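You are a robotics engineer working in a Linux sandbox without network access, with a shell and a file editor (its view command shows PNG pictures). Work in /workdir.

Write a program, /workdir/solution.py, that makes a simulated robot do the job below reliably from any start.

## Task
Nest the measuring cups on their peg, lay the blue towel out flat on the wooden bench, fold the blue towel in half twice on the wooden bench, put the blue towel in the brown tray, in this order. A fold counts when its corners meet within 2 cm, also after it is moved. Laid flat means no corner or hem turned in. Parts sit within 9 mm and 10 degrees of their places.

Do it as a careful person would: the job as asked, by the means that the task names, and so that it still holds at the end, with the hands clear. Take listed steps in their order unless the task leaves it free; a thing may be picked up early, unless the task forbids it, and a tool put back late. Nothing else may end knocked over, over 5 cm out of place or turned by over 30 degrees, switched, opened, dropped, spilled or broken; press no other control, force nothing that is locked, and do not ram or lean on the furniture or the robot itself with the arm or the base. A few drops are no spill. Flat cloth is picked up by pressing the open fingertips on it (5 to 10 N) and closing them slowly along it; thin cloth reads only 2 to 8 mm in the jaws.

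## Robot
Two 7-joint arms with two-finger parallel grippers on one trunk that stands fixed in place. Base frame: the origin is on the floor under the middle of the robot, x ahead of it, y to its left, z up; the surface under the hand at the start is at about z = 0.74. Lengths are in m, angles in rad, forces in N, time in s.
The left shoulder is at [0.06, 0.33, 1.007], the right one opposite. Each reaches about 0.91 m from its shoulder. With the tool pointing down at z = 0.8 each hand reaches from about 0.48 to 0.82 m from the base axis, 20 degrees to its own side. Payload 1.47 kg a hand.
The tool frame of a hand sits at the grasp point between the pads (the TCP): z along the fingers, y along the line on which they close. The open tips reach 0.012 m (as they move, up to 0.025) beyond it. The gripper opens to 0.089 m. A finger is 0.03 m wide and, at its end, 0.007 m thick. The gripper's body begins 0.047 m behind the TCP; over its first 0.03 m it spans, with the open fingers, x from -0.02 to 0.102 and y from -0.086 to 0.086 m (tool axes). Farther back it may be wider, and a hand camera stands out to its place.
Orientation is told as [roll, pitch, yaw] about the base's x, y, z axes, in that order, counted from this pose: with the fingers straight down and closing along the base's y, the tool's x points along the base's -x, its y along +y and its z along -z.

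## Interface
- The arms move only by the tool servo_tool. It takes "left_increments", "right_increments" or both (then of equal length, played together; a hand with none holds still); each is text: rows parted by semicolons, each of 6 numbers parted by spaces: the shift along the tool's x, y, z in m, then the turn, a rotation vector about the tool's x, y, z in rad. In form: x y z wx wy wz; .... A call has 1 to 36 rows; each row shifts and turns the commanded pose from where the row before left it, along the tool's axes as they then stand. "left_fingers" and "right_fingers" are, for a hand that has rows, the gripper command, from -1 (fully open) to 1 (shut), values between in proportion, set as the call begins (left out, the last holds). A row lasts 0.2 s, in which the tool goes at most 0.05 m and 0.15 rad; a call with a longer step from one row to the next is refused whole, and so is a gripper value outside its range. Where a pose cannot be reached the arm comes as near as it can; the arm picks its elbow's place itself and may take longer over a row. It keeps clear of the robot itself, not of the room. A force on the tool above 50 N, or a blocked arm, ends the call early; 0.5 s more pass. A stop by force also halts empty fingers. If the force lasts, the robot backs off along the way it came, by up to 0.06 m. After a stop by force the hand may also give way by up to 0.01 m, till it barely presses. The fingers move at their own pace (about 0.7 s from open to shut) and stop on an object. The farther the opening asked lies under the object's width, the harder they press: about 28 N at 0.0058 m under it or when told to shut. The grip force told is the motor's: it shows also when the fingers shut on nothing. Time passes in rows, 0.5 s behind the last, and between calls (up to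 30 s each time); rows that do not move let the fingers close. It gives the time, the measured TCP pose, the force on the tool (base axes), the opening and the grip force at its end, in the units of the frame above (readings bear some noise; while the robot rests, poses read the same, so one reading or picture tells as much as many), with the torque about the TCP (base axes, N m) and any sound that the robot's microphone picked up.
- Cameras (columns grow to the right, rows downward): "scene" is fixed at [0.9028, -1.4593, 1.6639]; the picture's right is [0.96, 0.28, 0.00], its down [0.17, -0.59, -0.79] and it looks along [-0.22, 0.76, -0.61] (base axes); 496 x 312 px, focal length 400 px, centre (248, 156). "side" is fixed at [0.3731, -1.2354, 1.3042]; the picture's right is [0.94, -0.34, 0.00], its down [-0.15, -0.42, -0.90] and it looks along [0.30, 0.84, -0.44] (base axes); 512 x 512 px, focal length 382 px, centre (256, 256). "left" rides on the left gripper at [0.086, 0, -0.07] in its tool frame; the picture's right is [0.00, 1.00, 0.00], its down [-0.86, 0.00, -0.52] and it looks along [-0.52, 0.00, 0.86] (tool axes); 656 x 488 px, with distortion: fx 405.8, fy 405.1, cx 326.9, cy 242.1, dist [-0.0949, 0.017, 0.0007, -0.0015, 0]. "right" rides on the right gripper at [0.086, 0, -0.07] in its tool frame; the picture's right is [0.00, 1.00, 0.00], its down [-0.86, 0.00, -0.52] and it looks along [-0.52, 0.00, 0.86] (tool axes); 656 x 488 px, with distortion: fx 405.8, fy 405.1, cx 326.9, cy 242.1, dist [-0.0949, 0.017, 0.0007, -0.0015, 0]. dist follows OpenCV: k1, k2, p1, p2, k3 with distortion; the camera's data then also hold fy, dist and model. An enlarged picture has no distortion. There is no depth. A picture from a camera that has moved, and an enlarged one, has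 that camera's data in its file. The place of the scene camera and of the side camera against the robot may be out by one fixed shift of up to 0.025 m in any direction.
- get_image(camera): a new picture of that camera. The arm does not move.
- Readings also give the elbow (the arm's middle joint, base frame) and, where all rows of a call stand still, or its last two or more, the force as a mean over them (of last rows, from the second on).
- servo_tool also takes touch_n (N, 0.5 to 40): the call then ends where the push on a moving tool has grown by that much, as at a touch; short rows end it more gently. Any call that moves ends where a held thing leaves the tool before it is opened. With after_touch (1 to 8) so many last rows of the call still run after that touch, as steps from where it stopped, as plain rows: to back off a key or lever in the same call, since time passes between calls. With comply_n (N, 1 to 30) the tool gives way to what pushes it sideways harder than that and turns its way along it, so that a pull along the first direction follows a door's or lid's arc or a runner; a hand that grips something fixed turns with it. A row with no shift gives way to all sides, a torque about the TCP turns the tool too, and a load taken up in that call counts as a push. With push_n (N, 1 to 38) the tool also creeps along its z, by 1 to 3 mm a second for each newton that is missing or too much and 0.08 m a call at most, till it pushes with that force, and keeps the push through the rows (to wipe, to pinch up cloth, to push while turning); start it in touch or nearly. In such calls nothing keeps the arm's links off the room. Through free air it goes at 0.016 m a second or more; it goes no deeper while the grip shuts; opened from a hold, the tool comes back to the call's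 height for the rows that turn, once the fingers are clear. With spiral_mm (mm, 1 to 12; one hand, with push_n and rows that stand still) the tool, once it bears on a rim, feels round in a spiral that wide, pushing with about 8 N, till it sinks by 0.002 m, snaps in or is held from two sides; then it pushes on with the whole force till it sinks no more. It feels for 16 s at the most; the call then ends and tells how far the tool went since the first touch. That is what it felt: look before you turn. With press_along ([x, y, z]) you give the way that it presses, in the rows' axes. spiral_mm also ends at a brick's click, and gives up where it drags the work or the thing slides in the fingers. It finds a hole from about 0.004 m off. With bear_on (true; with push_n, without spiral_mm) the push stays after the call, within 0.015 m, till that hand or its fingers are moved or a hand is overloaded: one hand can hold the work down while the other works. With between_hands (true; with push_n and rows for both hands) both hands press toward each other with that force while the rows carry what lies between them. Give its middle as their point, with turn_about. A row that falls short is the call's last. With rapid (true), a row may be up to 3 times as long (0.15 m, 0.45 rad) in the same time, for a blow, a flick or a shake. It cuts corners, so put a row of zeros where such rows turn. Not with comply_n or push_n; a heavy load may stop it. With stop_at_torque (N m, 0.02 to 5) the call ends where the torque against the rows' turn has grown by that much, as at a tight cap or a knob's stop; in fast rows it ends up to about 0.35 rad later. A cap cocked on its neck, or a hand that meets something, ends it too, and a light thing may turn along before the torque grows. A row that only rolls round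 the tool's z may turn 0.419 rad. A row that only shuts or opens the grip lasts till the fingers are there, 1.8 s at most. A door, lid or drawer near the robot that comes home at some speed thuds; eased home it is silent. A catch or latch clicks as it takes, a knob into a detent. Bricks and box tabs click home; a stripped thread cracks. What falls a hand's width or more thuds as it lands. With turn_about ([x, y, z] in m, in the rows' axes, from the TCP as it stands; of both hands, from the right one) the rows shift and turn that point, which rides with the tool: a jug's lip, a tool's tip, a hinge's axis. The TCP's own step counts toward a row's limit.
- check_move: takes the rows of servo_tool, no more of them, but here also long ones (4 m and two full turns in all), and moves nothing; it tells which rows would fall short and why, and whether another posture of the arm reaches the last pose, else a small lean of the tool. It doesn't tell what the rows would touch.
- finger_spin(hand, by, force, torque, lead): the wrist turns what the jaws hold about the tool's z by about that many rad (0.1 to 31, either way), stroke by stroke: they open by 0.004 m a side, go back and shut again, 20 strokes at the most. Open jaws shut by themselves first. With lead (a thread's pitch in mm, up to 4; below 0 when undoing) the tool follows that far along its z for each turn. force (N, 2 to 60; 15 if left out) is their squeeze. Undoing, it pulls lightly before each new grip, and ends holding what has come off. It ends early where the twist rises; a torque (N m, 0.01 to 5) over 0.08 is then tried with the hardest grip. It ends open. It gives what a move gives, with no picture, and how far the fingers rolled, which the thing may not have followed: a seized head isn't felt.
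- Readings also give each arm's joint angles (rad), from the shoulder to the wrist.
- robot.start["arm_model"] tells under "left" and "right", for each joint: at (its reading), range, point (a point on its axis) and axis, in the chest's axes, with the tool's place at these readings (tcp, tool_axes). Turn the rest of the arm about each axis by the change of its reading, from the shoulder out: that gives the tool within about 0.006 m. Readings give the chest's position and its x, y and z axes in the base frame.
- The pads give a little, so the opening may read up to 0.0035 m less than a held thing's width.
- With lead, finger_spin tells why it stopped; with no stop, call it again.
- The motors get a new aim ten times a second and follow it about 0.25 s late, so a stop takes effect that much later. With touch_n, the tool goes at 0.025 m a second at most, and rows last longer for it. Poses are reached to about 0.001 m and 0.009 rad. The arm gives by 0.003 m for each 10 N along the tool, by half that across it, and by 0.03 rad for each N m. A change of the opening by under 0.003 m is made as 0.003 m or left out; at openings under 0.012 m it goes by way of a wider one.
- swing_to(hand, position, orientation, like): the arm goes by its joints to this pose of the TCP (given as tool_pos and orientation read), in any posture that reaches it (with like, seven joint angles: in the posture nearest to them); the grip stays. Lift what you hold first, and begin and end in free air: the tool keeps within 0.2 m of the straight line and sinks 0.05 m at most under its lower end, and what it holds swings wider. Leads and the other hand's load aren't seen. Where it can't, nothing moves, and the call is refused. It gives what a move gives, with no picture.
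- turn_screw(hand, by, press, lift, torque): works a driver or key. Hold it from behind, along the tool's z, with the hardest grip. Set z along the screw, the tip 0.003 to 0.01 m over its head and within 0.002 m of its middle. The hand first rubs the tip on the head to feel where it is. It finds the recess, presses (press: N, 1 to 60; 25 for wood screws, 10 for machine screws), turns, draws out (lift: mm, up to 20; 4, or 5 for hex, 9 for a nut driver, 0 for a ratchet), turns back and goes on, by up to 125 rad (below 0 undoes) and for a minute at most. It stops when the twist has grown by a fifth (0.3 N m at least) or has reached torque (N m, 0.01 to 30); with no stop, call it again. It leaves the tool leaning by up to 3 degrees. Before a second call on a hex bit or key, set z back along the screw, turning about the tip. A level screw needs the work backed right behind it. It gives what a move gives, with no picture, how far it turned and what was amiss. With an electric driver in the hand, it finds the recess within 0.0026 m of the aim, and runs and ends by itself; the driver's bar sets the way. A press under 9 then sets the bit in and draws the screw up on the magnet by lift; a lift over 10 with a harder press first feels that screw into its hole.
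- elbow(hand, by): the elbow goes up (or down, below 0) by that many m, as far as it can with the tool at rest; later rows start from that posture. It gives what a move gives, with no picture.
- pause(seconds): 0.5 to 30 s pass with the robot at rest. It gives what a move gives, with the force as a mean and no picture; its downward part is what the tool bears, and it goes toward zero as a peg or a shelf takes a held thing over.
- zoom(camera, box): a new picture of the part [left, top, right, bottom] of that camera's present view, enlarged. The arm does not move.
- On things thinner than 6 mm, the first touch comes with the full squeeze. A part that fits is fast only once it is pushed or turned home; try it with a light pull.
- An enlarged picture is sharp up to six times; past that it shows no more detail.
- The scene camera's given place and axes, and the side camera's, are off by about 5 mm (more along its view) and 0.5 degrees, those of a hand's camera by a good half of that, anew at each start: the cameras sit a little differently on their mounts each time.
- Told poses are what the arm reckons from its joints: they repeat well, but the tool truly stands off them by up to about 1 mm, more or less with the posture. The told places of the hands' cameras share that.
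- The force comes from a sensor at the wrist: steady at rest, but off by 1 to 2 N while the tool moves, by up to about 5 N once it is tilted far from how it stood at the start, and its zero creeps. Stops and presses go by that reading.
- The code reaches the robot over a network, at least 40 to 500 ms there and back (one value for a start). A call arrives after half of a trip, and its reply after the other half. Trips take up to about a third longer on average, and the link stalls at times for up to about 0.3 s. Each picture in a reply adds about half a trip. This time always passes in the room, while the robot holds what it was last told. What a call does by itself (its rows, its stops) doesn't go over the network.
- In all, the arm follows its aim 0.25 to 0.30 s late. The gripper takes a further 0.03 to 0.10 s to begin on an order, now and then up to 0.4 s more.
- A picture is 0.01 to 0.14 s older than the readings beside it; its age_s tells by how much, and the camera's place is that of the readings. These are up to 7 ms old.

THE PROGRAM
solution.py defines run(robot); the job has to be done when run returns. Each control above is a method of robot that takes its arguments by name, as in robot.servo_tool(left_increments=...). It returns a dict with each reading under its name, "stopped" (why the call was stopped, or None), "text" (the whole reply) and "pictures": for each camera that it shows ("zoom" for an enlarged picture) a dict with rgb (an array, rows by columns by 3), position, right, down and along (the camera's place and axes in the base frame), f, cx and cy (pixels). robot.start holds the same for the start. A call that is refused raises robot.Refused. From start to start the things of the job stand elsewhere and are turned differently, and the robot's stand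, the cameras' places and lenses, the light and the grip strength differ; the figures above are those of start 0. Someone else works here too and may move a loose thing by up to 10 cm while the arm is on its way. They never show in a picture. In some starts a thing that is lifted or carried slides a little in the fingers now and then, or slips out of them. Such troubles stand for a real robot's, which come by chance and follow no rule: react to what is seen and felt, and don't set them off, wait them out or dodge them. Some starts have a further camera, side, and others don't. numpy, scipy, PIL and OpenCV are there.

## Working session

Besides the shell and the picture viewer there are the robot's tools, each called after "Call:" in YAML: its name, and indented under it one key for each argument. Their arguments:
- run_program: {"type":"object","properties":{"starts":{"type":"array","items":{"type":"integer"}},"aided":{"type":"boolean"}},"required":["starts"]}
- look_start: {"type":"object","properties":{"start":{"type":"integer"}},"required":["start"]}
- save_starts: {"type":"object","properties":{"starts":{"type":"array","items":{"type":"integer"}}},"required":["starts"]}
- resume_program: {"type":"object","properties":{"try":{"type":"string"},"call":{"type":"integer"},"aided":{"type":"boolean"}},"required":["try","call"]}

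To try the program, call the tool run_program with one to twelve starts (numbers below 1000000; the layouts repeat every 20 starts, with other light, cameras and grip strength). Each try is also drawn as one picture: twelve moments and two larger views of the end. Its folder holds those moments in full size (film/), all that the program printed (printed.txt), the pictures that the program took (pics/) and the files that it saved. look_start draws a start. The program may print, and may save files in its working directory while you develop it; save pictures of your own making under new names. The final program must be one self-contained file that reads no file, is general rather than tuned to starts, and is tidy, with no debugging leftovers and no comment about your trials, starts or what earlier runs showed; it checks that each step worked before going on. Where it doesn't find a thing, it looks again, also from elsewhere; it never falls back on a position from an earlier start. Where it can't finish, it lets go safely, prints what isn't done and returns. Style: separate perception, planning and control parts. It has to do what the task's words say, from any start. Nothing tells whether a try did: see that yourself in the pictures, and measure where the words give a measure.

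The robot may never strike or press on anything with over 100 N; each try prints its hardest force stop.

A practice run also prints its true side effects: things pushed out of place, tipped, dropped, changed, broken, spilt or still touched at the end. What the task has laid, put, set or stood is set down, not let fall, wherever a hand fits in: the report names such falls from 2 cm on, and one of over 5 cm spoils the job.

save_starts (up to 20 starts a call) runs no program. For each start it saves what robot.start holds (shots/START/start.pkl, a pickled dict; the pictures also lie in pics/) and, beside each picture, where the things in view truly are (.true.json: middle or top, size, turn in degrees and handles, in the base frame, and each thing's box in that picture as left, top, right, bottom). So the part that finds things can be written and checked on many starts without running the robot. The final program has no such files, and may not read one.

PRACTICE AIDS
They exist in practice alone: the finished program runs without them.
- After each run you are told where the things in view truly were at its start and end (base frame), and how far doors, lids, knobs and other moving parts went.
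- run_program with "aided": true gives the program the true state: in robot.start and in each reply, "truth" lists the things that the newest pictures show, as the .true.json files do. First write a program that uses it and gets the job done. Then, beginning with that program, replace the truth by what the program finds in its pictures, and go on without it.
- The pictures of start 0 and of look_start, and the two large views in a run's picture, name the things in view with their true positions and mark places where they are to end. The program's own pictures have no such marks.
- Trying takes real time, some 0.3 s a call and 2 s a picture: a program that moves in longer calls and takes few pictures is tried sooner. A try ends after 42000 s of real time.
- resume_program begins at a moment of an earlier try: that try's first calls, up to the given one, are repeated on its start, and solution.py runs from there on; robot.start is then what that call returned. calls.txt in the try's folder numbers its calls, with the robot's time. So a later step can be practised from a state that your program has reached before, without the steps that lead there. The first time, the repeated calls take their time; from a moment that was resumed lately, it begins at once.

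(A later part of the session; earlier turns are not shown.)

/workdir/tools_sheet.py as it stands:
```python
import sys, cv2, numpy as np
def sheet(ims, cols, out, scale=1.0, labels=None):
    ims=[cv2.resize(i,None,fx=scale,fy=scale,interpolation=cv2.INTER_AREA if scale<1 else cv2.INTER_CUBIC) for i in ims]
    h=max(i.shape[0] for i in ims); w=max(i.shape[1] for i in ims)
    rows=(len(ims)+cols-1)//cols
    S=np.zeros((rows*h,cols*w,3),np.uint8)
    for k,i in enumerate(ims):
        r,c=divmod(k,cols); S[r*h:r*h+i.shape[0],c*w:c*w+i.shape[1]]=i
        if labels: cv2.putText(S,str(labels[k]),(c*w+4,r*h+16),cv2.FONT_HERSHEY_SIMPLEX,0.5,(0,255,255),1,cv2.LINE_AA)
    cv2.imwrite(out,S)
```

```bash
cd /workdir; cat src/40_plan.py src/44_plan_towel.py
```

```text
# ----------------------------------------------------------------------------
# Planning: reach
# ----------------------------------------------------------------------------
class Kinematics:
    """Forward and inverse kinematics of one arm, from the model that the robot tells."""

    def __init__(self, start, hand):
        model = start["arm_model"][hand]
        chest = np.array(start["chest position"])
        self.side = SIDE[hand]
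        self.zero = np.array(model["at"])
        self.limits = np.array(model["range"])
        self.points = np.array(model["point"]) + chest
        self.axes = np.array([unit(a) for a in model["axis"]])
        self.tool = Pose(np.array(model["tcp"]) + chest, np.array(model["tool_axes"]).T)
        self.shoulder = self.points[0]

    def forward(self, joints):
        """The tool's pose, and each joint's place and axis."""
        rot, shift, points, axes = np.eye(3), np.zeros(3), [], []
        for point, axis, angle in zip(self.points, self.axes, joints - self.zero):
            points.append(rot @ point + shift)
            axes.append(rot @ axis)
            step = turn(axis * angle)
            shift = shift + rot @ (point - step @ point)
            rot = rot @ step
        return Pose(shift, rot) * self.tool, np.array(points), np.array(axes)

    def balls(self, joints):
        """The middles of a chain of balls that stands for the arm, from the shoulder to the flange."""
        tool, points, _ = self.forward(joints)
        chain = [points[0], points[2], points[3], points[4], points[6] - 0.09 * tool.axes[:, 2], points[6]]
        return np.concatenate([np.linspace(a, b, int(np.linalg.norm(b - a) / 0.05) + 2)[1:]
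                               for a, b in zip(chain[:-1], chain[1:])])

    def solve(self, pose, seed):
        joints = np.array(seed, float)
        for _ in range(30):
            tool, points, joint_axes = self.forward(joints)
            error = pose.offset_from(tool) * [1, 1, 1, 0.3, 0.3, 0.3]
            if np.linalg.norm(error) < 5e-4:
                return joints
            jacobian = np.r_[np.cross(joint_axes, tool.place - points).T, 0.3 * joint_axes.T]
            step = jacobian.T @ np.linalg.solve(jacobian @ jacobian.T + 1e-4 * np.eye(6), error)
            joints = joints + step * min(1.0, 0.4 / np.abs(step).max())
            joints[:6] = np.clip(joints[:6], self.limits[:6, 0] + 0.05, self.limits[:6, 1] - 0.05)
        return None

    def azimuth(self, place):
        return heading(place[:2] - self.shoulder[:2])

    def posture(self, pose):
        """Joint angles with the elbow up and the last joint unwound, or None out of reach."""
        seed = np.array([-self.side * self.azimuth(pose.apply([0, 0, -0.25])), 0.2, 0.0, 1.8, 0.0, 1.2, 0.0])
        seed[6] = -self.side * heading(self.forward(seed)[0].axes.T @ pose.axes[:, 0])
        joints = self.solve(pose, seed)
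        if joints is not None:
            joints[6] = wrap(joints[6])
        return joints

    def strain(self, pose):
        """How awkward a pose is: under 1 is well in reach, infinite is out of it."""
        joints = self.posture(pose)
        if joints is None:
            return np.inf
        return max(abs(joints[6]) / 2.75, (1.5 - joints[3]) / 0.85, (joints[3] - 1.5) / 1.4)

    def is_twisted(self, joints):
        """Whether the arm has wound itself far from its natural posture."""
        return abs(joints[2]) > 1.2 and abs(joints[1]) > 0.25 or abs(joints[0]) > 2.2

    def route(self, joints, start, goal):
        """Poses along the straight way to a goal, turning the way that keeps the wrist off its stop."""
        def along(share):
            return Pose(start.place + share * (goal.place - start.place),
                        turn(share * swing) @ start.axes @ turn([0, 0, share * roll]))

        cross = np.cross(start.axes[:, 2], goal.axes[:, 2])
        swing = unit(cross) * np.arctan2(np.linalg.norm(cross), start.axes[:, 2] @ goal.axes[:, 2])
        roll = heading((turn(swing) @ start.axes).T @ goal.axes[:, 0])
        wrist = joints[6]
        for natural in filter(lambda found: found is not None, (self.posture(along(share)) for share in np.linspace(0, 1, 5))):
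            wrist += wrap(natural[6] - wrist)
        roll -= self.side * (wrap(wrist) - wrist)
        return [along(share) for share in (1 / 3, 2 / 3, 1.0)]


def viewpoint(axes, target, distance):
    """The pose with these axes from which the hand's camera sees a target clear above the fingers."""
    return Pose(target - distance * axes @ CAMERA.axes @ unit([0, -0.17, 1]) - axes @ CAMERA.place, axes)


def plan_view(model, target, distance, around=0.0, lean=0.0):
    """A viewpoint with the camera turned so far around from the far side, leaning outward as reach demands."""
    azimuth = model.azimuth(target)
    for tried in np.arange(lean, 1.25, 0.1):
        pose = viewpoint(tool_axes(azimuth + np.pi + around, tried * direction(azimuth)), target, distance)
        if model.strain(pose) < 0.95:
            return pose
    return viewpoint(tool_axes(azimuth + np.pi, 0.4 * direction(azimuth)), target, distance)


def rest_pose(hand):
    return Pose([0.36, 0.40 * SIDE[hand], 1.08], tool_axes(np.pi))


# ----------------------------------------------------------------------------
# Planning: the towel
# ----------------------------------------------------------------------------
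PINCH_OPENING = 0.05
HAND_BALLS = np.array([[0, side * 0.03, z, radius] for side in (1, -1) for z, radius in ((-0.015, 0.03), (-0.075, 0.042), (-0.125, 0.042))]
                      + [[0.086, 0, -0.07, 0.032]])


class Scene:
    """What stands around the towel, and the free lane between the tray and the cups."""

    def __init__(self, edge, tray, board, cups):
        self.edge, self.tray, self.board, self.cups = edge, tray, board, cups
        self.parts = [part for cup in cups for part in cup.parts()]
        self.right = tray.corners()[:, 1].max()
        self.left = min([board.corners()[:, 1].min()] + [part[:, 1].min() for part in self.parts])
        self.lane = (self.left + self.right) / 2

    def may_be_cloth(self, xy):
        return (xy[..., 0] > self.edge) & (self.board.gap(xy) > 0.004)

    def room(self, points):
        """The least gap between these points and the tray's rim, the board and the cups."""
        rim = np.maximum(np.abs(self.tray.gap(points) + 0.005) - 0.008, points[:, 2] - BENCH_Z - TRAY_HEIGHT)
        board = np.maximum(self.board.gap(points), points[:, 2] - BENCH_Z - BOARD_THICK)
        return min(gaps.min() for gaps in [rim, board] + [cup_gap(cup, points) - 0.01 for cup in self.cups])


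def clearance(models, poses):
    """The gap between the two arms with their hands at these poses."""
    def balls(hand):
        joints = models[hand].posture(poses[hand])
        arm = models[hand].balls(joints) if joints is not None else np.zeros((0, 3))
        return np.r_[np.c_[arm, np.full(len(arm), ARM_RADIUS)], np.c_[poses[hand].apply(HAND_BALLS[:, :3]), HAND_BALLS[:, 3]]]

    left, right = balls("left")[:, None], balls("right")[None]
    return (np.linalg.norm((left - right)[..., :3], axis=-1) - left[..., 3] - right[..., 3]).min()


def leaning(models, places, cameras):
    """Poses at these places, each with its camera toward the side given, all leaning as little as reach allows."""
    inward = max(place[0] for place in places.values()) < 0.4 and min(place[2] for place in places.values()) < 1.0
    best = (np.inf, None)
    for lean in np.arange(0.0, -0.5, -0.05) if inward else np.arange(0.0, 1.5, 0.05):
        poses = {hand: Pose(place, tool_axes(heading(-np.asarray(cameras[hand])), (lean, 0.0))) for hand, place in places.items()}
        strain = max(models[hand].strain(pose) for hand, pose in poses.items())
        if strain < 0.96:
            return poses
        if strain < best[0] or best[0] == np.inf:
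            best = strain, poses
    return best[1]


def overhead(model, target):
    """A viewpoint over a point of the bench from which the picture runs along the lane."""
    across = np.array([0.0, -model.side])
    for distance, lean in [(0.52, 0.0), (0.5, 0.15), (0.48, 0.3), (0.46, 0.45), (0.45, 0.6), (0.45, 0.8)]:
        axes = tool_axes(heading(-across), 0.37 * across + lean * direction(model.azimuth(target)))
        pose = viewpoint(axes, at_height(target, BENCH_Z), distance)
        if model.strain(pose) < 0.95:
            break
    return pose


class Pinch:
    """A hand's grip on the cloth; hem_side tells whether the hem leaves it on the camera's side (1) or opposite (-1)."""

    def __init__(self, hand, pose, corner, hem_side, inset, cost):
        self.hand, self.pose, self.corner, self.hem_side, self.inset, self.cost = hand, pose, corner, hem_side, inset, cost

    def moved_to(self, corner):
        """The same grip on the corner as it is seen anew."""
        twist = wrap(heading(corner.inward) - heading(self.corner.inward)) * UP
        change = Pose(at_height(corner.place, 0), turn(twist)) * Pose(-at_height(self.corner.place, 0))
        return Pinch(self.hand, change * self.pose, corner, self.hem_side, self.inset, self.cost)

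    def camera_for(self, hem):
        """The side on which the camera has to be for the hem to leave this way."""
        return self.hem_side * np.asarray(hem)


def pinches(model, hand, scene, corner, style="hem"):
    """The ways in which a hand can pinch a corner, the best first."""
    if style == "hem":
        place, hem_way, inset = corner.at(0.015, 0.018), corner.along, 0.018
    elif style == "pleat":
        diagonal = unit(TOWEL_LENGTH * corner.inward + TOWEL_WIDTH * corner.along)
        place, hem_way, inset = corner.place + 0.032 * diagonal, -diagonal, 0.012
    elif style == "tip":
        place, hem_way, inset = corner.at(0.014, 0.014), unit(corner.along - corner.inward), 0.012
    else:
        place, hem_way, inset = corner.at(0.018, 0.015), -corner.inward, 0.018
    found = []
    for side in (1, -1):
        outward = hem_way * np.sign(hem_way @ direction(model.azimuth(place)))
        for lean in (0.0, 0.15, 0.3):
            axes = tool_axes(heading(-side * hem_way), lean * outward)
            pose = Pose(at_height(place, BENCH_Z + 0.015 * lean) - tip_reach(PINCH_OPENING) * axes[:, 2], axes)
            strain = model.strain(pose)
            if strain < 0.97:
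                tips = pose.apply([[0, 0.03, 0], [0, -0.03, 0]])
                if scene.room(pose.apply(hand_points(PINCH_OPENING))) > 0.003 and tips[:, 0].min() > scene.edge - 0.012:
                    found.append(Pinch(hand, pose, corner, side, inset, max(strain, 0.6) + 2 * lean + 0.2 * (side > 0)))
                break
    return sorted(found, key=lambda pinch: pinch.cost)
```

```bash
cd /workdir; cat src/50_control.py src/70_toweljob.py src/90_run.py
```

```text
# ----------------------------------------------------------------------------
# Control: arms and cameras
# ----------------------------------------------------------------------------
class Arms:
    """Moves the hands along paths given in the base frame.

    Rows count from the commanded pose, which is not told; aim is its estimate from the rows sent and the poses read.
    """

    ROW_SHIFT, ROW_TURN, ROWS = 0.048, 0.145, 36

    def __init__(self, robot):
        self.robot = robot
        self.state = robot.start
        self.model = {hand: Kinematics(robot.start, hand) for hand in HANDS}
        self.aim = {hand: self.pose(hand) for hand in HANDS}

    def pose(self, hand):
        axes = Rotation.from_euler("xyz", self.state[hand + "_orientation"]).as_matrix() @ FINGERS_DOWN
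        return Pose(self.state[hand + "_tool_pos"], axes)

    def place(self, hand):
        return np.array(self.state[hand + "_tool_pos"])

    def joints(self, hand):
        return np.array(self.state[hand + "_joint angles"])

    def force(self, hand):
        return np.array(self.state[hand + "_contact_force"])

    def opening(self, hand):
        return self.state[hand + "_opening"]

    def is_at(self, hand, pose):
        return self.pose(hand).distance_to(pose) < 0.006 and self.pose(hand).angle_to(pose) < 0.035

    def _servo(self, rows, openings, options):
        arguments = dict(options)
        for hand, hand_rows in rows.items():
            arguments[hand + "_increments"] = "; ".join(" ".join(f"{v:.6f}" for v in row) for row in hand_rows)
            if hand in openings:
                arguments[hand + "_fingers"] = float(np.clip(1 - 2 * openings[hand] / FULL_OPENING, -1, 1))
        self.state = self.robot.servo_tool(**arguments)
        for hand, hand_rows in rows.items():
            for row in hand_rows:
                self.aim[hand] = self.aim[hand] * Pose(row[:3], turn(row[3:]))
            diverted = self.state["stopped"] or "push_n" in options or hand + " hand out of reach" in self.state["text"]
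            on_course = not diverted and self.is_at(hand, self.aim[hand])
            self.aim[hand] = self.aim[hand].toward(self.pose(hand), 0.6 if on_course else 1.0)
        return not self.state["stopped"]

    def follow(self, paths, speed=0.24, openings=None, **options):
        """Runs the hands together through their lists of poses; False if the robot stopped early."""
        poses = {hand: self.aim[hand] for hand in paths}
        rows = {hand: [] for hand in paths}
        row_shift, row_turn = min(0.2 * speed, self.ROW_SHIFT), min(0.03 + speed, self.ROW_TURN)
        for goals in zip(*paths.values()):
            legs = {hand: (goal.place - poses[hand].place, turn_vector(poses[hand].axes.T @ goal.axes))
                    for hand, goal in zip(paths, goals)}
            count = max(max(np.linalg.norm(shift) / row_shift, np.linalg.norm(twist) / row_turn)
                        for shift, twist in legs.values())
            count = max(1, int(np.ceil(count - 1e-6)))
            for (hand, (shift, twist)), goal in zip(legs.items(), goals):
                for k in range(count):
                    axes = poses[hand].axes @ turn(twist * k / count)
                    rows[hand].append(np.r_[axes.T @ shift, twist] / count)
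                poses[hand] = goal
        total = len(next(iter(rows.values())))
        return all(self._servo({hand: r[first:first + self.ROWS] for hand, r in rows.items()}, openings or {}, options)
                   for first in range(0, total, self.ROWS))

    def move(self, hand, pose, opening=None, **options):
        """A straight move of one hand."""
        return self.follow({hand: [pose]}, openings=None if opening is None else {hand: opening}, **options)

    def shift(self, shifts, **options):
        """Shifts each hand by its vector, keeping its axes."""
        return self.follow({hand: [self.aim[hand].moved(by)] for hand, by in shifts.items()}, **options)

    def grip(self, openings, rows=1, **options):
        """Sets the fingers while the hands stand still."""
        return self._servo({hand: [np.zeros(6)] * rows for hand in openings}, openings, options)

    def pause(self, seconds):
        self.state = self.robot.pause(seconds=seconds)

    def travel(self, goals, openings=None, speed=0.24):
        """Takes the hands through free air to their poses; True if all arrive."""
        paths = {hand: self.model[hand].route(self.joints(hand), self.aim[hand], goal) for hand, goal in goals.items()}
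        self.follow(paths, speed=speed, openings=openings)
        return all(self.is_at(hand, goal) for hand, goal in goals.items())

    def untwist(self, hand):
        """Lifts an empty hand well clear and lets the arm swing back into its natural posture."""
        model = self.model[hand]
        azimuth = model.azimuth(self.place(hand))
        pose = Pose(at_height(model.shoulder[:2] + 0.45 * direction(azimuth), 1.05), tool_axes(azimuth + np.pi))
        self.shift({hand: max(0.97 - self.place(hand)[2], 0.0) * UP})
        try:
            self.state = self.robot.swing_to(hand=hand, position=pose.place.tolist(), like=model.posture(pose).tolist(),
                                             orientation=[0.0, 0.0, float(wrap(azimuth + np.pi))])
        except self.robot.Refused:
            return
        self.aim[hand] = self.pose(hand)

    def reach(self, goals, openings=None):
        """Takes empty hands through free air to their poses, untwisting an arm where that is needed."""
        for again in (False, True):
            for hand, goal in goals.items():
                if not self.is_at(hand, goal) and (again or self.model[hand].is_twisted(self.joints(hand))):
                    self.untwist(hand)
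            if self.travel(goals, openings):
                return True
        return False


class Eyes:
    """Takes pictures with the hands' cameras and keeps what is known about each camera."""

    def __init__(self, arms):
        self.arms, self.mounts, self.wood = arms, {}, {}
        self.tool_in_camera = {hand: told_pose(arms.state["pictures"][hand]).inverse() * arms.pose(hand) for hand in HANDS}

    def shoot(self, hand):
        """A raw picture, with the hand's pose and the parts of the robot that may show in it."""
        picture = self.arms.robot.get_image(camera=hand)["pictures"][hand]
        tool, other = told_pose(picture) * self.tool_in_camera[hand], OTHER[hand]
        hiding = [tool.apply(part) for part in finger_parts(self.arms.opening(hand))]
        hiding += [self.arms.pose(other).apply(part) for part in hand_parts(self.arms.opening(other))]
        balls = self.arms.model[other].balls(self.arms.joints(other))
        hiding += [ball + ARM_RADIUS * BALL for ball in balls]
        ahead = [part for part in hiding if ((part - picture["position"]) @ picture["along"]).min() > 0.01]
        return picture, tool, ahead

    def calibrate(self, hand, shots):
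        """Finds a camera's mount and colour cast from shots with open fingers; gives their views."""
        self.mounts[hand] = Mount([shot[0] for shot in shots], [shot[1] for shot in shots])
        self.wood[hand] = np.median([View(picture, hiding=hiding).wood for picture, _, hiding in shots], 0)
        return [self.view(hand, shot) for shot in shots]

    def view(self, hand, shot):
        view = View(shot[0], self.mounts[hand].pose, self.wood[hand], shot[2])
        view.tool = shot[1]
        return view

    def look(self, hand):
        return self.view(hand, self.shoot(hand))


# ----------------------------------------------------------------------------
# Control: the towel
# ----------------------------------------------------------------------------
class TowelJob:
    """Lays the towel out, folds it twice and puts it in the tray."""

    def __init__(self, arms, eyes, scene):
        self.arms, self.eyes, self.scene, self.models = arms, eyes, scene, arms.model
        self.held = {}
        self.middle = np.array([scene.edge + 0.26, scene.lane])

    # Looking

    def view(self, hand):
        view = self.eyes.look(hand)
        view.hide(self.scene.parts)
        return view

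    def lift_clear(self, hands):
        self.arms.shift({hand: max(0.9 - self.arms.place(hand)[2], 0.0) * UP for hand in hands})

    def look(self):
        """A map of the towel, from a hand that is free."""
        free = [hand for hand in ("right", "left") if hand not in self.held]
        self.lift_clear(free)
        target, views = np.array([self.scene.edge + 0.26, self.scene.lane]), []
        for _ in range(2):
            goals = {hand: rest_pose(hand) for hand in free}
            goals[free[0]] = overhead(self.models[free[0]], target)
            self.arms.reach(goals, {hand: FULL_OPENING for hand in free})
            views.append(self.view(free[0]))
            towel = TowelMap(views, self.scene)
            if self.held or not towel.found or len(towel.hidden()) < 10:
                break
            target = towel.hidden().mean(0)
        towel.best = towel.corners() if towel.found else []
        record(self, towel)
        return towel

    # Handling

    def holds(self):
        return all(self.arms.opening(hand) > 0.0008 for hand in self.held)

    def pinch(self, pinches):
        """Pinches corners with one hand or two; True if every hand has cloth."""
        pinches = {pinch.hand: pinch for pinch in pinches}
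        goals = {hand: rest_pose(hand) for hand in HANDS if hand not in self.held}
        goals.update({hand: pinch.pose.moved(0.11 * UP) for hand, pinch in pinches.items()})
        if not self.arms.reach(goals, {hand: PINCH_OPENING for hand in pinches}):
            log('  not reached')
            return False
        for hand, pinch in pinches.items():
            if pinch.corner.score > CLEAN:
                near = TowelMap([self.view(hand)], self.scene, pinch.corner.place - 0.12, pinch.corner.place + 0.12)
                corner = near.match_corner(near.match_corner(pinch.corner, pinch.corner.hem, 0.015, 0.2), pinch.corner.hem, 0.003, 0.04)
                log('  close', hand, round(corner.score, 2), (corner.place - pinch.corner.place) * 1000, truth_of(self, corner))
                if corner.score > 0.6:
                    pinches[hand] = pinch.moved_to(corner)
        self.arms.follow({hand: [pinch.pose.moved(0.05 * UP), pinch.pose.moved(0.006 * UP)] for hand, pinch in pinches.items()}, speed=0.12)
        self.arms.grip({hand: PINCH_OPENING for hand in pinches}, rows=4, push_n=6)
        self.arms.grip({hand: 0.0 for hand in pinches}, rows=4, push_n=6)
        self.held.update(pinches)
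        self.arms.shift({hand: 0.04 * UP for hand in pinches}, speed=0.1)
        for hand in pinches: self.eyes.shoot(hand)
        log('  PINCH', {hand: self.arms.opening(hand) for hand in pinches})
        return self.holds()

    def let_go(self):
        if self.held:
            self.arms.grip({hand: PINCH_OPENING for hand in self.held})
            self.lift_clear(self.held)
        self.held = {}

    def trail(self):
        """Hangs the towel from the hand that holds it and draws it out along the lane."""
        (hand,) = self.held
        y = self.scene.lane + 0.04 * SIDE[hand]
        self.arms.shift({hand: at_height((self.middle - self.arms.place(hand)[:2]) / 2, 0.17)})
        self.arms.travel(self.across(0.5, 1.27, 0.0, y))
        self.run_through([self.across(x, z, 0.0, y) for x, z in (
            (0.73, 1.26), (0.68, 1.17), (0.58, 1.05), (0.45, 0.92), (self.scene.edge + 0.03, 0.79))])
        return self.holds()

    def across(self, x, z, span, y=None):
        """Poses for the hands that hold the towel, side by side with the hem between them."""
        y = self.scene.lane if y is None else y
        return leaning(self.models, {hand: np.array([x, y + SIDE[hand] * span / 2, z]) for hand in self.held},
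                       {hand: pinch.camera_for([0.0, -SIDE[hand]]) for hand, pinch in self.held.items()})

    def run_through(self, stations, **options):
        return self.arms.follow({hand: [station[hand] for station in stations] for hand in stations[0]}, **options)

    def hang(self):
        """Lifts the towel by the two corners held and draws the hem taut; gives its span."""
        now = {hand: self.arms.aim[hand] for hand in HANDS}
        apart = (now["left"].place - now["right"].place)[:2]
        full = TOWEL_WIDTH - sum(pinch.inset for pinch in self.held.values())
        span = np.clip(np.linalg.norm(apart), 0.2, full - 0.02)
        goal = self.across(0.45, 1.1, span)
        routes = {hand: self.models[hand].route(self.arms.joints(hand), now[hand], goal[hand]) for hand in HANDS}
        for left, right in zip(routes["left"], routes["right"]):
            middle, way = (left.place + right.place) / 2, unit(left.place - right.place)
            left.place, right.place = middle + way * span / 2, middle - way * span / 2
        self.arms.follow(routes)
        self.run_through([self.across(0.45, 1.25, span)])
        self.run_through([self.across(0.45, 1.25, full)], speed=0.025, touch_n=3)
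        span = float(np.linalg.norm(self.arms.place("left") - self.arms.place("right")))
        log('  SPAN', round(span, 3), 'of', round(full, 3), self.arms.force('left'), self.arms.force('right'))
        self.arms.robot.towel()
        return span

    def spread(self, away):
        """Lays the towel down the lane from the two corners held, and lets them go."""
        span = self.hang()
        near = self.scene.edge + 0.03
        if away:
            way = [(0.27, 1.24), (0.29, 1.19), (0.38, 1.08), (0.55, 0.9), (near + 0.43, 0.785)]
        else:
            way = [(0.79, 1.24), (0.77, 1.18), (0.66, 1.07), (0.45, 0.88), (near, 0.782)]
        if self.holds():
            self.run_through([self.across(x, z, span) for x, z in way], speed=0.2)
        self.let_go()

    # Laying flat

    def options(self, corner, style="hem"):
        return sorted((pinch for hand in HANDS if hand not in self.held
                       for pinch in pinches(self.models[hand], hand, self.scene, corner, style)), key=lambda pinch: pinch.cost)

    def best_pair(self, firsts, seconds):
        pairs = [(first, second) for first in firsts for second in seconds if first.hand != second.hand]
        for pair in sorted(pairs, key=lambda pair: pair[0].cost + pair[1].cost):
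            poses = {pinch.hand: pinch.pose for pinch in pair}
            if poses["left"].place[1] > poses["right"].place[1] - 0.2 and clearance(self.models, poses) > 0.015:
                return pair
        return None

    def flatten_step(self, style):
        towel = self.look()
        clean = [corner for corner in towel.best if corner.score > CLEAN]
        if len(clean) == 4 and towel.area > 0.125:
            return True
        if self.held:
            (hand, first), = self.held.items()
            first.pose = self.arms.pose(hand)
            for corner in clean:
                pair = corner.hem == first.corner.hem and self.best_pair([first], self.options(corner))
                if pair:
                    log('ACTION second')
                    if self.pinch(pair[1:]):
                        self.spread(away=True)
                    break
            self.let_go()
            return False
        self.middle = towel.middle
        for k, corner in enumerate(sorted(clean, key=lambda corner: corner.place[0])):
            for other in clean:
                pair = other is not corner and other.hem == corner.hem and self.best_pair(self.options(corner), self.options(other))
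                if pair:
                    log('ACTION pair')
                    if self.pinch(pair):
                        self.spread(away=False)
                    self.let_go()
                    return False
        for corner in towel.best:
            options = self.options(corner, style if corner.score > CLEAN else "tip")
            if options:
                log('ACTION single', style if corner.score > CLEAN else 'blind', round(corner.score, 2), options[0].hand, options[0].hem_side, truth_of(self, corner))
                if not (self.pinch(options[:1]) and self.trail() and corner.score > CLEAN):
                    self.let_go()
                break
        return False


# ----------------------------------------------------------------------------
# The job
# ----------------------------------------------------------------------------
def survey(arms, eyes):
    """Each hand looks over its half of the bench from three sides, which also calibrates its camera."""
    shots = {hand: [eyes.shoot(hand)] for hand in HANDS}
    for around, lean in ((-1.6, 0.0), (0.0, 0.37), (1.6, 0.0)):
        arms.travel({hand: plan_view(arms.model[hand], np.array([0.53, 0.32 * SIDE[hand], BENCH_Z + 0.03]), 0.5,
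                                     around * SIDE[hand], lean) for hand in HANDS})
        for hand in HANDS:
            shots[hand].append(eyes.shoot(hand))
    return {hand: eyes.calibrate(hand, shots[hand])[1:] for hand in HANDS}
```

```bash
cd /workdir; cat dev/dbg.py dev/towel_dbg.py dev/towelviz.py dev/run_t1.py dev/run_cups.py maps.py mk.sh; ls runs | tail -15; ls runs/015_start9
```

```text
# ---- development only ----
import time, os, pickle, builtins
np.set_printoptions(precision=3, suppress=True, linewidth=250)
_log = open('log.txt', 'a')
def log(*a): builtins.print(*a, file=_log, flush=True)
def start_no():
    import re
    m = re.search(r'start(\d+)', os.getcwd()); return int(m.group(1)) if m else 0
class Spy:
    def __init__(s, robot):
        s._r = robot; s.start = robot.start; s.Refused = robot.Refused; s.n = 0; s.truth = robot.start.get('truth'); s.t = 0
    def __getattr__(s, name):
        f = getattr(s._r, name)
        def call(**kw):
            t = time.time(); s.n += 1
            try: r = f(**kw)
            except s.Refused as e:
                log('#%d %s REFUSED %s' % (s.n, name, str(e)[:200])); raise
            if r.get('truth'): s.truth = r['truth']
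            if 'time' in r:
                s.t = r['time']
                hs = [h for h in HANDS if h + '_increments' in kw or kw.get('hand') == h] or HANDS
                opts = {k: v for k, v in kw.items() if 'incr' not in k and k not in ('position', 'orientation', 'like', 'hand')}
                rows = [kw[k].count(';') + 1 for k in kw if 'incr' in k]
                log('#%d t=%.1f w=%.0f %s%s %s' % (s.n, r['time'], time.time() - t, name[:5], rows[:1], ' '.join('%s=%s' % (k[:8], round(v, 2) if isinstance(v, float) else v) for k, v in opts.items())),
                    ' | '.join('%s %s %s F%s op%.4f/%.0f q%s' % (h[0], np.array(r[h + '_tool_pos']), np.round(r[h + '_orientation'], 2), np.array(r[h + '_contact_force']), r[h + '_opening'], r[h + '_gripper_force'], np.round(r[h + '_joint angles'], 1)) for h in hs),
                    (r['stopped'] or '')[:110], r.get('sound', ''))
            else: log('#%d %s %s' % (s.n, name, kw.get('camera', '')))
            return r
        return call
    def thing(s, key):
        for t in s.truth or []:
            if key in t['name']: return t
    def towel(s, cam='scene'):
        s.get_image(camera=cam); t = s.thing('towel')
        if t: log('   TOWEL open', t.get('lies_open'), 'top', t.get('top_z'), t.get('own_corners'), {k: v for k, v in t.items() if k not in ('name', 'centre', 'corners', 'top_z', 'own_corners', 'lies_open', 'box')})
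        return t
def report(r, cup):
    t = r.thing(cup.name + ' measuring') if r.truth else None
    out = 'share %.2f at %s tilt %.1f yaw %.1f' % (cup.share, cup.pose.place * 1000, np.degrees(cup.tilt), np.degrees(heading(cup.pose.axes[:, 0])))
    if t:
        mid = cup.pose.apply([(HANDLE_END - CUP_RADIUS[cup.name]) / 2, 0, (-CUP_HEIGHT + PEG_HEIGHT * (cup.name == 'teal')) / 2])
        out += ' | err %s yaw %.1f truetilt %s' % (np.round((mid - t['centre']) * 1000, 1), np.degrees(wrap(heading(cup.pose.axes[:, 0]) - np.radians(t['yaw'] - 90))), t.get('tilt'))
    return out
def truth_of(job, corner):
    t = job.arms.robot.thing('towel')
    if not t: return ''
    K = np.array(t['own_corners']); k = np.linalg.norm(K[:, :2] - corner.place, axis=1).argmin()
    return '%s true#%d err %s z%.3f' % (corner.hem, k, np.round((corner.place - K[k, :2]) * 1000), K[k, 2])
NLOOK = [0]
def record(job, towel):
    r = job.arms.robot; t = r.thing('towel'); NLOOK[0] += 1
    log('LOOK', NLOOK[0], 'call', r.n, 't=%.0f' % r.t, 'held', {h: p.corner.hem for h, p in job.held.items()}, 'area %.3f' % (towel.area if towel.found else 0), 'open', t and t.get('lies_open'),
        [('%.2f' % c.score, truth_of(job, c)) for c in towel.best if c.score > 0.7], t and t['own_corners'])
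    y = job.scene.lane
    im = draw_map(towel, towel.best, (0.2, y - 0.3), (0.84, y + 0.3), views=towel.views, extra=t['own_corners'] if t else ())
    cv2.imwrite('map_%02d.png' % NLOOK[0], im)
def setup(robot, cups=False):
    r = Spy(robot); arms = Arms(r); eyes = Eyes(arms)
    views = survey(arms, eyes)
    job = CupJob(arms, eyes, views['left'])
    tray = find_rectangle(views['right'], 'brown', BENCH_Z + 0.02, TRAY_SIZE)
    edge = find_bench_edge(views['left'] + views['right'])
    if cups:
        arms.travel({'right': rest_pose('right')}); log('CUPS', job.run())
    scene = Scene(edge, tray, job.board, [c for c in job.cups.values() if c and (cups or job.board.gap(c.pose.place) < 0)])
    log('SCENE edge %.3f lane %.3f %.3f' % (edge, scene.right, scene.left))
    return r, arms, eyes, TowelJob(arms, eyes, scene)
def draw_map(m, corners=(), low=(0.2,-0.5), high=(0.86,0.22), sc=1.0, views=None, extra=()):
    g=Grid(0.002/sc,low,high)
    if views:
        v=views[0]; px=v.project(np.dstack([g.xy,np.full(g.xy.shape[:2],CLOTH_Z)])); im=sample(v.rgb,px)[...,::-1].astype(np.uint8).copy(); im[~v.shows(px)]//=3
    else:
        c=m.colours_at(g.xy); im=np.clip(c@np.array([[200,80,30],[230,230,230],[60,120,150.]]),0,255).astype(np.uint8)
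    P=lambda p:tuple(np.round(g.cells(p)).astype(int))
    if m.found:
        for p in m.outline[::3]: cv2.circle(im,P(p),0,(0,200,0))
    for c in corners:
        col=(0,255,0) if c.score>CLEAN else (0,200,255) if c.score>0.3 else (0,0,255)
        cv2.line(im,P(c.place),P(c.at(0.05,0)),col); cv2.line(im,P(c.place),P(c.at(0,0.025)),col)
        if c.score>0.3: cv2.putText(im,'%s%.2f'%(c.hem[0],c.score),P(c.at(-0.015,-0.02)),0,0.4,(0,0,0),1,cv2.LINE_AA)
    for p in extra: cv2.circle(im,P(p),3,(255,0,255),1)
    return im
def run(robot):
    r, arms, eyes, job = setup(robot)
    style = STYLES[start_no()]
    flat = False
    while r.t < 150 and not flat:
        flat = job.flatten_step(style)
    job.let_go(); log('RESULT', flat); print('RESULT', flat)
STYLES = dict(zip([1,3,4,6,9,10,11,14,15,16,18,19], ['pleat', 'hem', 'side'] * 4))
def run(robot):
    r = Spy(robot); arms = Arms(r); eyes = Eyes(arms)
    views = survey(arms, eyes)
    job = CupJob(arms, eyes, views['left'])
    for c in job.cups.values(): log('found', c and (c.name, report(r, c)))
    tray = find_rectangle(views['right'], 'brown', BENCH_Z + 0.02, TRAY_SIZE)
    log('tray', tray and (tray.middle, np.degrees(tray.angle)), r.thing('tray'))
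    log('board', job.board and (job.board.middle, np.degrees(job.board.angle)))
    arms.travel({'right': rest_pose('right')})
    ok = job.run()

    log('RESULT', ok, list(job.nested)); print('RESULT', ok)
import sys,glob,re
from tools_sheet import *
# usage: maps.py run cols scale [filter] [starts]
run,cols,scale=sys.argv[1:4]; flt=sys.argv[4] if sys.argv[4:] else ''; ims=[];lab=[]
for d in sorted(glob.glob(f'runs/{run}_*'),key=lambda d:int(re.search(r'start(\d+)',d).group(1))):
    s=re.search(r'start(\d+)',d).group(1)
    if sys.argv[5:] and s not in sys.argv[5:]: continue
    act=''
    for line in open(d+'/log.txt'):
        if line.startswith('ACTION'): act=' '.join(line.split()[1:3])
        if line.startswith('LOOK'):
            n=int(line.split()[1]); key=act+' | '+line
            if re.search(flt,key): ims.append(cv2.imread(f'{d}/map_{n:02d}.png')); lab.append(f'{s}/{n} {act}')
import os
if os.path.exists('tmp/a.png'): os.remove('tmp/a.png')
print(len(ims)); sheet(ims[:36],int(cols),'tmp/a.png',float(scale),lab)
#!/bin/bash
cd /workdir; cat "$@" > solution.py; python3 -m py_compile solution.py && date
014_start19
014_start4
014_start7
015_start1
015_start10
015_start11
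015_start14
015_start15
015_start16
015_start18
015_start19
015_start3
015_start4
015_start6
015_start9
calls.txt
film
film.png
log.txt
map_01.png
map_02.png
map_03.png
map_04.png
map_05.png
pics
printed.txt
solution.py
```

```bash
cd /workdir; cat src/60_cupjob.py; cat src/42_plan_cups.py | head -80
```

```text
# ----------------------------------------------------------------------------
# Control: the cups
# ----------------------------------------------------------------------------
class CupJob:
    """Finds the cups and sets them one by one into the biggest, their holes over its peg."""

    HAND = "left"
    SEARCH = [(0.7, 0.25), (0.5, 0.1), (0.42, 0.3), (0.55, 0.45)]

    def __init__(self, arms, eyes, views):
        self.arms, self.eyes, self.model = arms, eyes, arms.model[self.HAND]
        found = [cup for cup in (find_cup(name, views) for name in CUP_RADIUS) if cup]
        if found:
            refine_mount(eyes.mounts[self.HAND], views, found)
        self.cups = {name: find_cup(name, views) for name in CUP_RADIUS}
        self.board = find_rectangle(views, "grey", BENCH_Z + BOARD_THICK, BOARD_SIZE)
        self.nested = {}  # the poses of the cups in the nest, in the frame of the biggest
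        self.hold, self.held_parts = None, []

    def run(self):
        """True once all the cups are nested."""
        done = all(any(self.nest(name) for _ in range(6)) for name in INNER_CUPS)
        self.rise()
        return done

    def nest(self, name):
        if not ((self.cups[PEG_CUP] or self.locate(PEG_CUP)) and self.locate(name)):
            return False
        cup = self.cups[name]
        if np.linalg.norm((cup.pose.place - self.cups[PEG_CUP].pose.place)[:2]) < 0.02 and self.check(name):
            return True
        if cup.tilt > LYING:
            self.stand_up(name)
            return False
        if not self.pick(name, handle_holds(name), self.seat(name)):
            return False
        if self.insert(name):
            return self.check(name)
        self.set_down(name)
        return False

    def seat(self, name):
        return seat_of(name, self.cups[PEG_CUP], [Pose(), *self.nested.values()][-1])

    def others(self, name):
        return [cup for cup in self.cups.values() if cup and cup.name != name]

    # Looking

    def rise(self):
        low = CARRY_Z + 0.04 - self.arms.place(self.HAND)[2]
        if low > 0.002:
            self.arms.shift({self.HAND: low * UP}, speed=0.12)

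    def look_from(self, pose):
        self.rise()
        if self.hold:
            self.arms.travel({self.HAND: pose})
        else:
            self.arms.reach({self.HAND: pose}, {self.HAND: FULL_OPENING})
        view = self.eyes.look(self.HAND)
        view.hide([view.tool.apply(part) for part in self.held_parts if self.hold])
        return view

    def close_up(self, cup):
        middle, along = cup.pose.apply([0.025, 0, 0]), heading(cup.pose.axes[:, 0])
        around = min((wrap(along + half - self.model.azimuth(middle)) for half in (0, np.pi)), key=abs)
        return self.look_from(plan_view(self.model, middle, 0.25, around))

    def note(self, cup):
        """Keeps a cup's pose. The nest goes with the biggest cup, whose sightings are averaged while they agree."""
        old, self.cups[cup.name] = self.cups[cup.name], cup
        if cup.name == PEG_CUP:
            if old and old.pose.distance_to(cup.pose) < 0.002 and old.pose.angle_to(cup.pose) < 0.025:
                cup.pose = old.pose.toward(cup.pose, 0.5)
            self.cups.update({name: Cup(name, cup.pose * local) for name, local in self.nested.items()})

    def refit(self, name, view):
        """Fits a cup where it was last seen; False if the view does not show it there."""
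        if name == PEG_CUP:
            cup = fit_peg_cup(self.cups[name].pose, view, [self.cups[inner] for inner in self.nested])
        else:
            cup = fit_cup(name, self.cups[name].pose, [view])
        log('  refit', name, report(self.arms.robot, cup))
        if cup.share > SEEN:
            self.note(cup)
        return cup.share > SEEN

    def search(self, name):
        """Looks for a cup from higher up, first where it was last seen and then all about; the nest by its top cup."""
        top, local = [(name, Pose()), *(self.nested.items() if name == PEG_CUP else [])][-1]
        views = []
        for place in [cup.pose.place for cup in [self.cups[name]] if cup] + self.SEARCH:
            views.append(self.look_from(plan_view(self.model, at_height(place, BENCH_Z), 0.45, lean=0.37)))
            cup = find_cup(top, views[-2:])
            log('  search', top, cup and report(self.arms.robot, cup))
            if cup:
                self.note(Cup(name, cup.pose * local.inverse(), cup.share))
                return True
        return False

    def locate(self, name):
        """Sees a cup from close by; False if it is nowhere to be found."""
        for _ in range(3):
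            if self.cups[name] and self.refit(name, self.close_up(self.cups[name])):
                return True
            if not self.search(name):
                break
        return False

    def see_held(self, name):
        """Finds how the cup now lies in the fingers; gives the view with that cup hidden, or None if it is lost."""
        if not self.holds():
            return None
        view = self.eyes.look(self.HAND)
        tool = view.tool
        cup = fit_cup(name, tool * self.hold.tool.inverse(), [view], (40, 25, 15, 8, 4), NEAR)
        log('  held', name, 'change', (cup.pose.inverse() * tool).offset_from(self.hold.tool) * 1000, report(self.arms.robot, cup))
        if cup.share > SEEN:
            self.hold = Hold(cup.pose.inverse() * tool, self.hold.width)
        self.held_parts = [self.hold.tool.inverse().apply(part) for part in cup_parts(name)]
        view.hide(cup.parts())
        self.cups[name] = Cup(name, Pose(at_height(cup.pose.place, BENCH_Z + CUP_HEIGHT + 0.006), cup.pose.axes))
        return view

    def check(self, name):
        """Looks whether a cup sits in its place in the nest."""
        view = self.close_up(self.cups[PEG_CUP])
        cup = fit_cup(name, self.seat(name), [view], (5, 3), NEAR, nested=True)
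        peg_cup = fit_peg_cup(self.cups[PEG_CUP].pose, view, [cup] + [self.cups[inner] for inner in self.nested])
        log('  check', report(self.arms.robot, peg_cup), '\n       ', report(self.arms.robot, cup), '\n        local', (peg_cup.pose.inverse() * cup.pose).offset_from(Pose()) * 1000, is_seated(cup, peg_cup), peg_shows(view, peg_cup))
        if peg_cup.share < SEEN:
            self.locate(PEG_CUP)
        if peg_cup.share < SEEN or not (is_seated(cup, peg_cup) and peg_shows(view, peg_cup)):
            return False
        self.nested[name] = peg_cup.pose.inverse() * cup.pose
        self.note(peg_cup)
        return True

    # Handling

    def holds(self):
        if self.hold and abs(self.arms.opening(self.HAND) - self.hold.width) > 0.005:
            self.let_go()
        return self.hold is not None

    def let_go(self, by=0.012):
        self.arms.grip({self.HAND: self.hold.width + by})
        self.hold = None

    def stand_up(self, name):
        """Takes a cup that lies on its side across its body and sets it down upright."""
        middle = self.cups[name].pose.apply([0.02, 0, -CUP_HEIGHT / 2])
        views = [self.look_from(plan_view(self.model, middle, 0.28, around)) for around in (-1.6, 0.0, 1.6)]
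        self.cups[name] = fit_cup(name, self.cups[name].pose, views, (16, 12, 8, 5, 3))
        log('  lying', report(self.arms.robot, self.cups[name]))
        if self.pick(name, body_holds(name)):
            self.set_down(name)

    def pick(self, name, holds, goal=None):
        """Takes a cup by the best of these holds and lifts it."""
        hold = plan_hold(self.model, self.cups[name], holds, self.others(name), self.board, goal)
        log('  hold', hold and (hold.tool.place, hold.tool.axes[:, 0], hold.tool.axes[:, 2], self.model.posture(self.cups[name].pose * hold.tool)))
        if hold is None:
            return False
        before = self.cups[name].pose * hold.tool * APPROACH
        if not self.arms.reach({self.HAND: Pose(at_height(before.place, max(before.place[2], CARRY_Z + 0.03)), before.axes)}, {self.HAND: hold.opening}):
            return False
        self.arms.move(self.HAND, before)
        cup = self.cups[name]
        if cup.tilt < LYING:
            cup = fit_cup(name, cup.pose, [self.eyes.look(self.HAND)], (16, 10, 6, 3), NEAR)
        log('  pregrasp', name, report(self.arms.robot, cup))
        if cup.share < SEEN or cup.pose.distance_to(self.cups[name].pose) > 0.008:
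            return False
        tool = cup.pose * hold.tool
        self.arms.follow({self.HAND: [tool * Pose([0, 0, -0.03]), tool]}, speed=0.05, touch_n=4)
        if self.arms.pose(self.HAND).distance_to(tool) > 0.005:
            self.arms.move(self.HAND, before)
            return False
        self.arms.grip({self.HAND: hold.width - 0.008})
        self.hold = hold
        if self.holds():
            self.arms.follow({self.HAND: plan_lift(cup, hold, self.others(name), self.board)}, speed=0.08)
        return self.holds()

    def insert(self, name):
        """Carries the cup in the hand to the nest and lets it go just over its seat."""
        def tool_at(height):
            return self.seat(name) * Pose(height * UP) * self.hold.tool

        clear = CUP_HEIGHT + 0.004
        for _ in range(4):
            view = self.see_held(name)
            if view is None:
                return False
            aim = plan_aim(self.model, view, tool_at(clear), self.cups[PEG_CUP])
            self.arms.travel({self.HAND: aim}, speed=0.2)
            view = self.see_held(name)
            if view is None:
                return False
            if not self.refit(PEG_CUP, view):
                self.search(PEG_CUP)
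                continue
            self.arms.follow({self.HAND: [tool_at(clear + 0.025), tool_at(clear)]}, speed=0.12)
            if self.see_held(name) is None:
                return False
            down = tool_at(release_height(self.hold))
            if self.arms.follow({self.HAND: [tool_at(clear), tool_at(0.025)]}, speed=0.03, touch_n=2.5):
                self.arms.move(self.HAND, down, speed=0.03, touch_n=2.5)
            if self.holds() and self.arms.pose(self.HAND).distance_to(down) > 0.005:
                self.arms.shift({self.HAND: 0.06 * UP}, speed=0.08)
                continue
            if self.hold:
                self.let_go()
            self.cups[name] = Cup(name, self.seat(name))
            return True
        return False

    def set_down(self, name):
        """Stands the cup in the hand, if there is one, on a free part of the board."""
        if self.see_held(name) is None:
            return
        pose = self.board and plan_set_down(self.model, name, self.hold, self.others(name), self.board)
        tool = pose * self.hold.tool if pose else self.arms.pose(self.HAND).moved(-0.1 * UP)
        self.arms.shift({self.HAND: 0.04 * UP})
        self.arms.travel({self.HAND: tool.moved(0.11 * UP)}, speed=0.2)
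        self.arms.follow({self.HAND: [tool.moved(0.02 * UP), tool.moved(-0.002 * UP)]}, touch_n=2)
        if self.holds():
            self.cups[name] = Cup(name, self.arms.pose(self.HAND) * self.hold.tool.inverse())
            self.let_go(SLACK_OPENING)
            self.arms.move(self.HAND, self.arms.pose(self.HAND) * Pose([0, 0, -0.06]), speed=0.08)


# ----------------------------------------------------------------------------
# Planning: cups
# ----------------------------------------------------------------------------
NEST_STEP = 0.005
CARRY_Z = BENCH_Z + BOARD_THICK + CUP_HEIGHT + PEG_HEIGHT + 0.01
SLACK_OPENING = 0.022
APPROACH = Pose([0, 0, -0.05])
LYING = 0.9  # the tilt from which a cup has to be stood up first


def box_gap(points, low, high):
    beyond = np.maximum(np.subtract(low, points), np.subtract(points, high))
    return np.linalg.norm(np.maximum(beyond, 0), axis=-1) + np.minimum(beyond.max(-1), 0)


def cup_gap(cup, points, handle=True):
    """How far each point lies from a cup, its body taken as solid."""
    local = cup.pose.inverse().apply(points)
    radial = np.c_[np.hypot(local[:, 0], local[:, 1]), local[:, 2]]
    gaps = box_gap(radial, (-1, -CUP_HEIGHT), (CUP_RADIUS[cup.name], 0))
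    for part in cup_parts(cup.name)[1:] if handle else []:
        gaps = np.minimum(gaps, box_gap(local, part.min(0), part.max(0)))
    return gaps


def room_at(points, cups, board):
    """The least gap between these points and the bench, the board and the cups."""
    gaps = [points[:, 2] - BENCH_Z] + [cup_gap(cup, points) for cup in cups]
    if board is not None:
        gaps.append(np.maximum(board.gap(points), points[:, 2] - BENCH_Z - BOARD_THICK))
    return min(gap.min() for gap in gaps)


def filled(parts):
    """Points all over and through these convex bodies."""
    shares = np.linspace(0, 1, 6)[:, None, None, None]
    return np.unique(np.concatenate([(shares * part[:, None] + (1 - shares) * part[None]).reshape(-1, 3)
                                     for part in parts]).round(4), axis=0)


@lru_cache(maxsize=None)
def hand_points(opening):
    return filled(hand_parts(opening))


class Hold:
    """A way to hold a cup: the tool's pose in the cup's frame, and the width between the pads."""

    def __init__(self, tool, width):
        self.tool, self.width = tool, width
        self.opening = min(width + SLACK_OPENING, FULL_OPENING)


def handle_holds(name):
    """Holds on the edges of a cup's handle, each with its drawback."""
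    for along in np.linspace(CUP_RADIUS[name] + 0.021, 0.082, 4):
        for yaw in (0.0, np.pi):
            for pitch in (0.0, 0.2, -0.2, 0.4, -0.4):
                for depth in (0.009, 0.0065):
                    axes = tool_axes(yaw, (pitch, 0.0))
                    tips = np.array([along, 0.0, 0.008 * abs(pitch) - depth])
                    yield (Hold(Pose(tips - tip_reach(0.02) * axes[:, 2], axes), 2 * HANDLE_HALF),
                           1.5 * abs(pitch) + 200 * (0.009 - depth) + 4 * abs(along - 0.068) + 0.15 * (yaw > 0))


def body_holds(name):
    """Holds across a cup's body that slant in past its mouth, each with its drawback."""
    width = 2 * CUP_RADIUS[name]
    for around in np.radians(np.arange(0, 360, 10)):
        for slant in (0.6, 0.8, 1.0, -0.6, -0.8, -1.0):
            for depth, past in ((0.016, 0.010), (0.022, 0.010), (0.022, 0.005), (0.027, 0.005)):
                axes = turn([0, 0, around]) @ tool_axes(0.0, (slant, 0.0))
                tips = np.array([0.0, 0.0, -depth]) + past * axes[:, 2]
                yield Hold(Pose(tips - tip_reach(width) * axes[:, 2], axes), width), abs(abs(slant) - 0.75) + 60 * (0.01 - past)


def plan_hold(model, cup, holds, others, board, goal=None):
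    """The best of the holds that has room and is in reach, also with the cup at its goal; or None."""
```

View /workdir/start0/pics/000_scene.png

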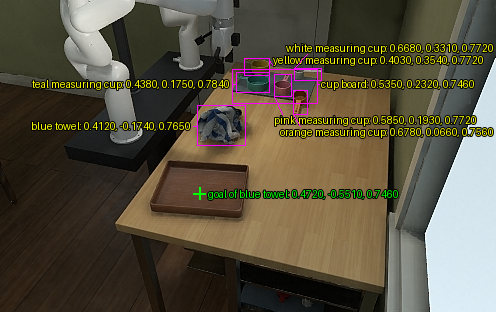

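```bash
cd /workdir; python3 maps.py 015 9 0.55; cat shots/0/pics/000_scene.true.json | head -80; grep -h TOWEL runs/015_start9/log.txt | head; cat runs/015_start9/printed.txt
```

```text
73
{"time_s": 0.0, "things": [{"name": "teal measuring cup", "centre": [0.438, 0.175, 0.784], "size": [0.104, 0.155, 0.064], "yaw": -91.0, "tilt": 0, "foot_top_z": [0.752, 0.816], "box": [236, 72, 269, 92]}, {"name": "yellow measuring cup", "centre": [0.403, 0.354, 0.772], "size": [0.09, 0.148, 0.04], "yaw": -114.0, "tilt": 0, "foot_top_z": [0.752, 0.792], "box": [244, 58, 269, 75]}, {"name": "pink measuring cup", "centre": [0.585, 0.193, 0.772], "size": [0.076, 0.141, 0.04], "yaw": 179.0, "tilt": 0, "foot_top_z": [0.752, 0.792], "box": [274, 74, 291, 96]}, {"name": "orange measuring cup", "centre": [0.678, 0.066, 0.756], "size": [0.063, 0.135, 0.04], "yaw": 1.0, "tilt": 19, "foot_top_z": [0.714, 0.798], "box": [293, 90, 307, 114]}, {"name": "white measuring cup", "centre": [0.668, 0.331, 0.772], "size": [0.052, 0.129, 0.04], "yaw": 101.0, "tilt": 0, "foot_top_z": [0.752, 0.792], "box": [294, 68, 321, 80]}, {"name": "blue towel", "centre": [0.412, -0.174, 0.765], "corners": [[0.338, -0.086, 0.75], [0.359, -0.29, 0.742], [0.475, -0.284, 0.747], [0.462, -0.076, 0.77]], "top_z": 0.815, "own_corners": [[0.491, -0.258, 0.741], [0.449, -0.118, 0.76], [0.411, -0.122, 0.815], [0.359, -0.29, 0.742]], "lies_open": 0.22, "box": [197, 105, 245, 145]}, {"name": "wooden bench", "top": [0.665, -0.16, 0.74], "size": [1.18, 0.78], "yaw": -90.0}, {"name": "linen tray", "top": [0.472, -0.551, 0.746], "size": [0.213, 0.278], "yaw": -80.0}, {"name": "cup board", "centre": [0.535, 0.232, 0.746], "size": [0.23, 0.36, 0.012], "yaw": -91.0, "tilt": 0, "foot_top_z": [0.74, 0.752], "box": [232, 69, 317, 103]}]}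   TOWEL open 0.08 top 1.243 [[0.428, 0.112, 0.808], [0.45, 0.087, 1.221], [0.45, -0.209, 1.227], [0.434, -0.212, 0.811]] {}
RESULT False
```

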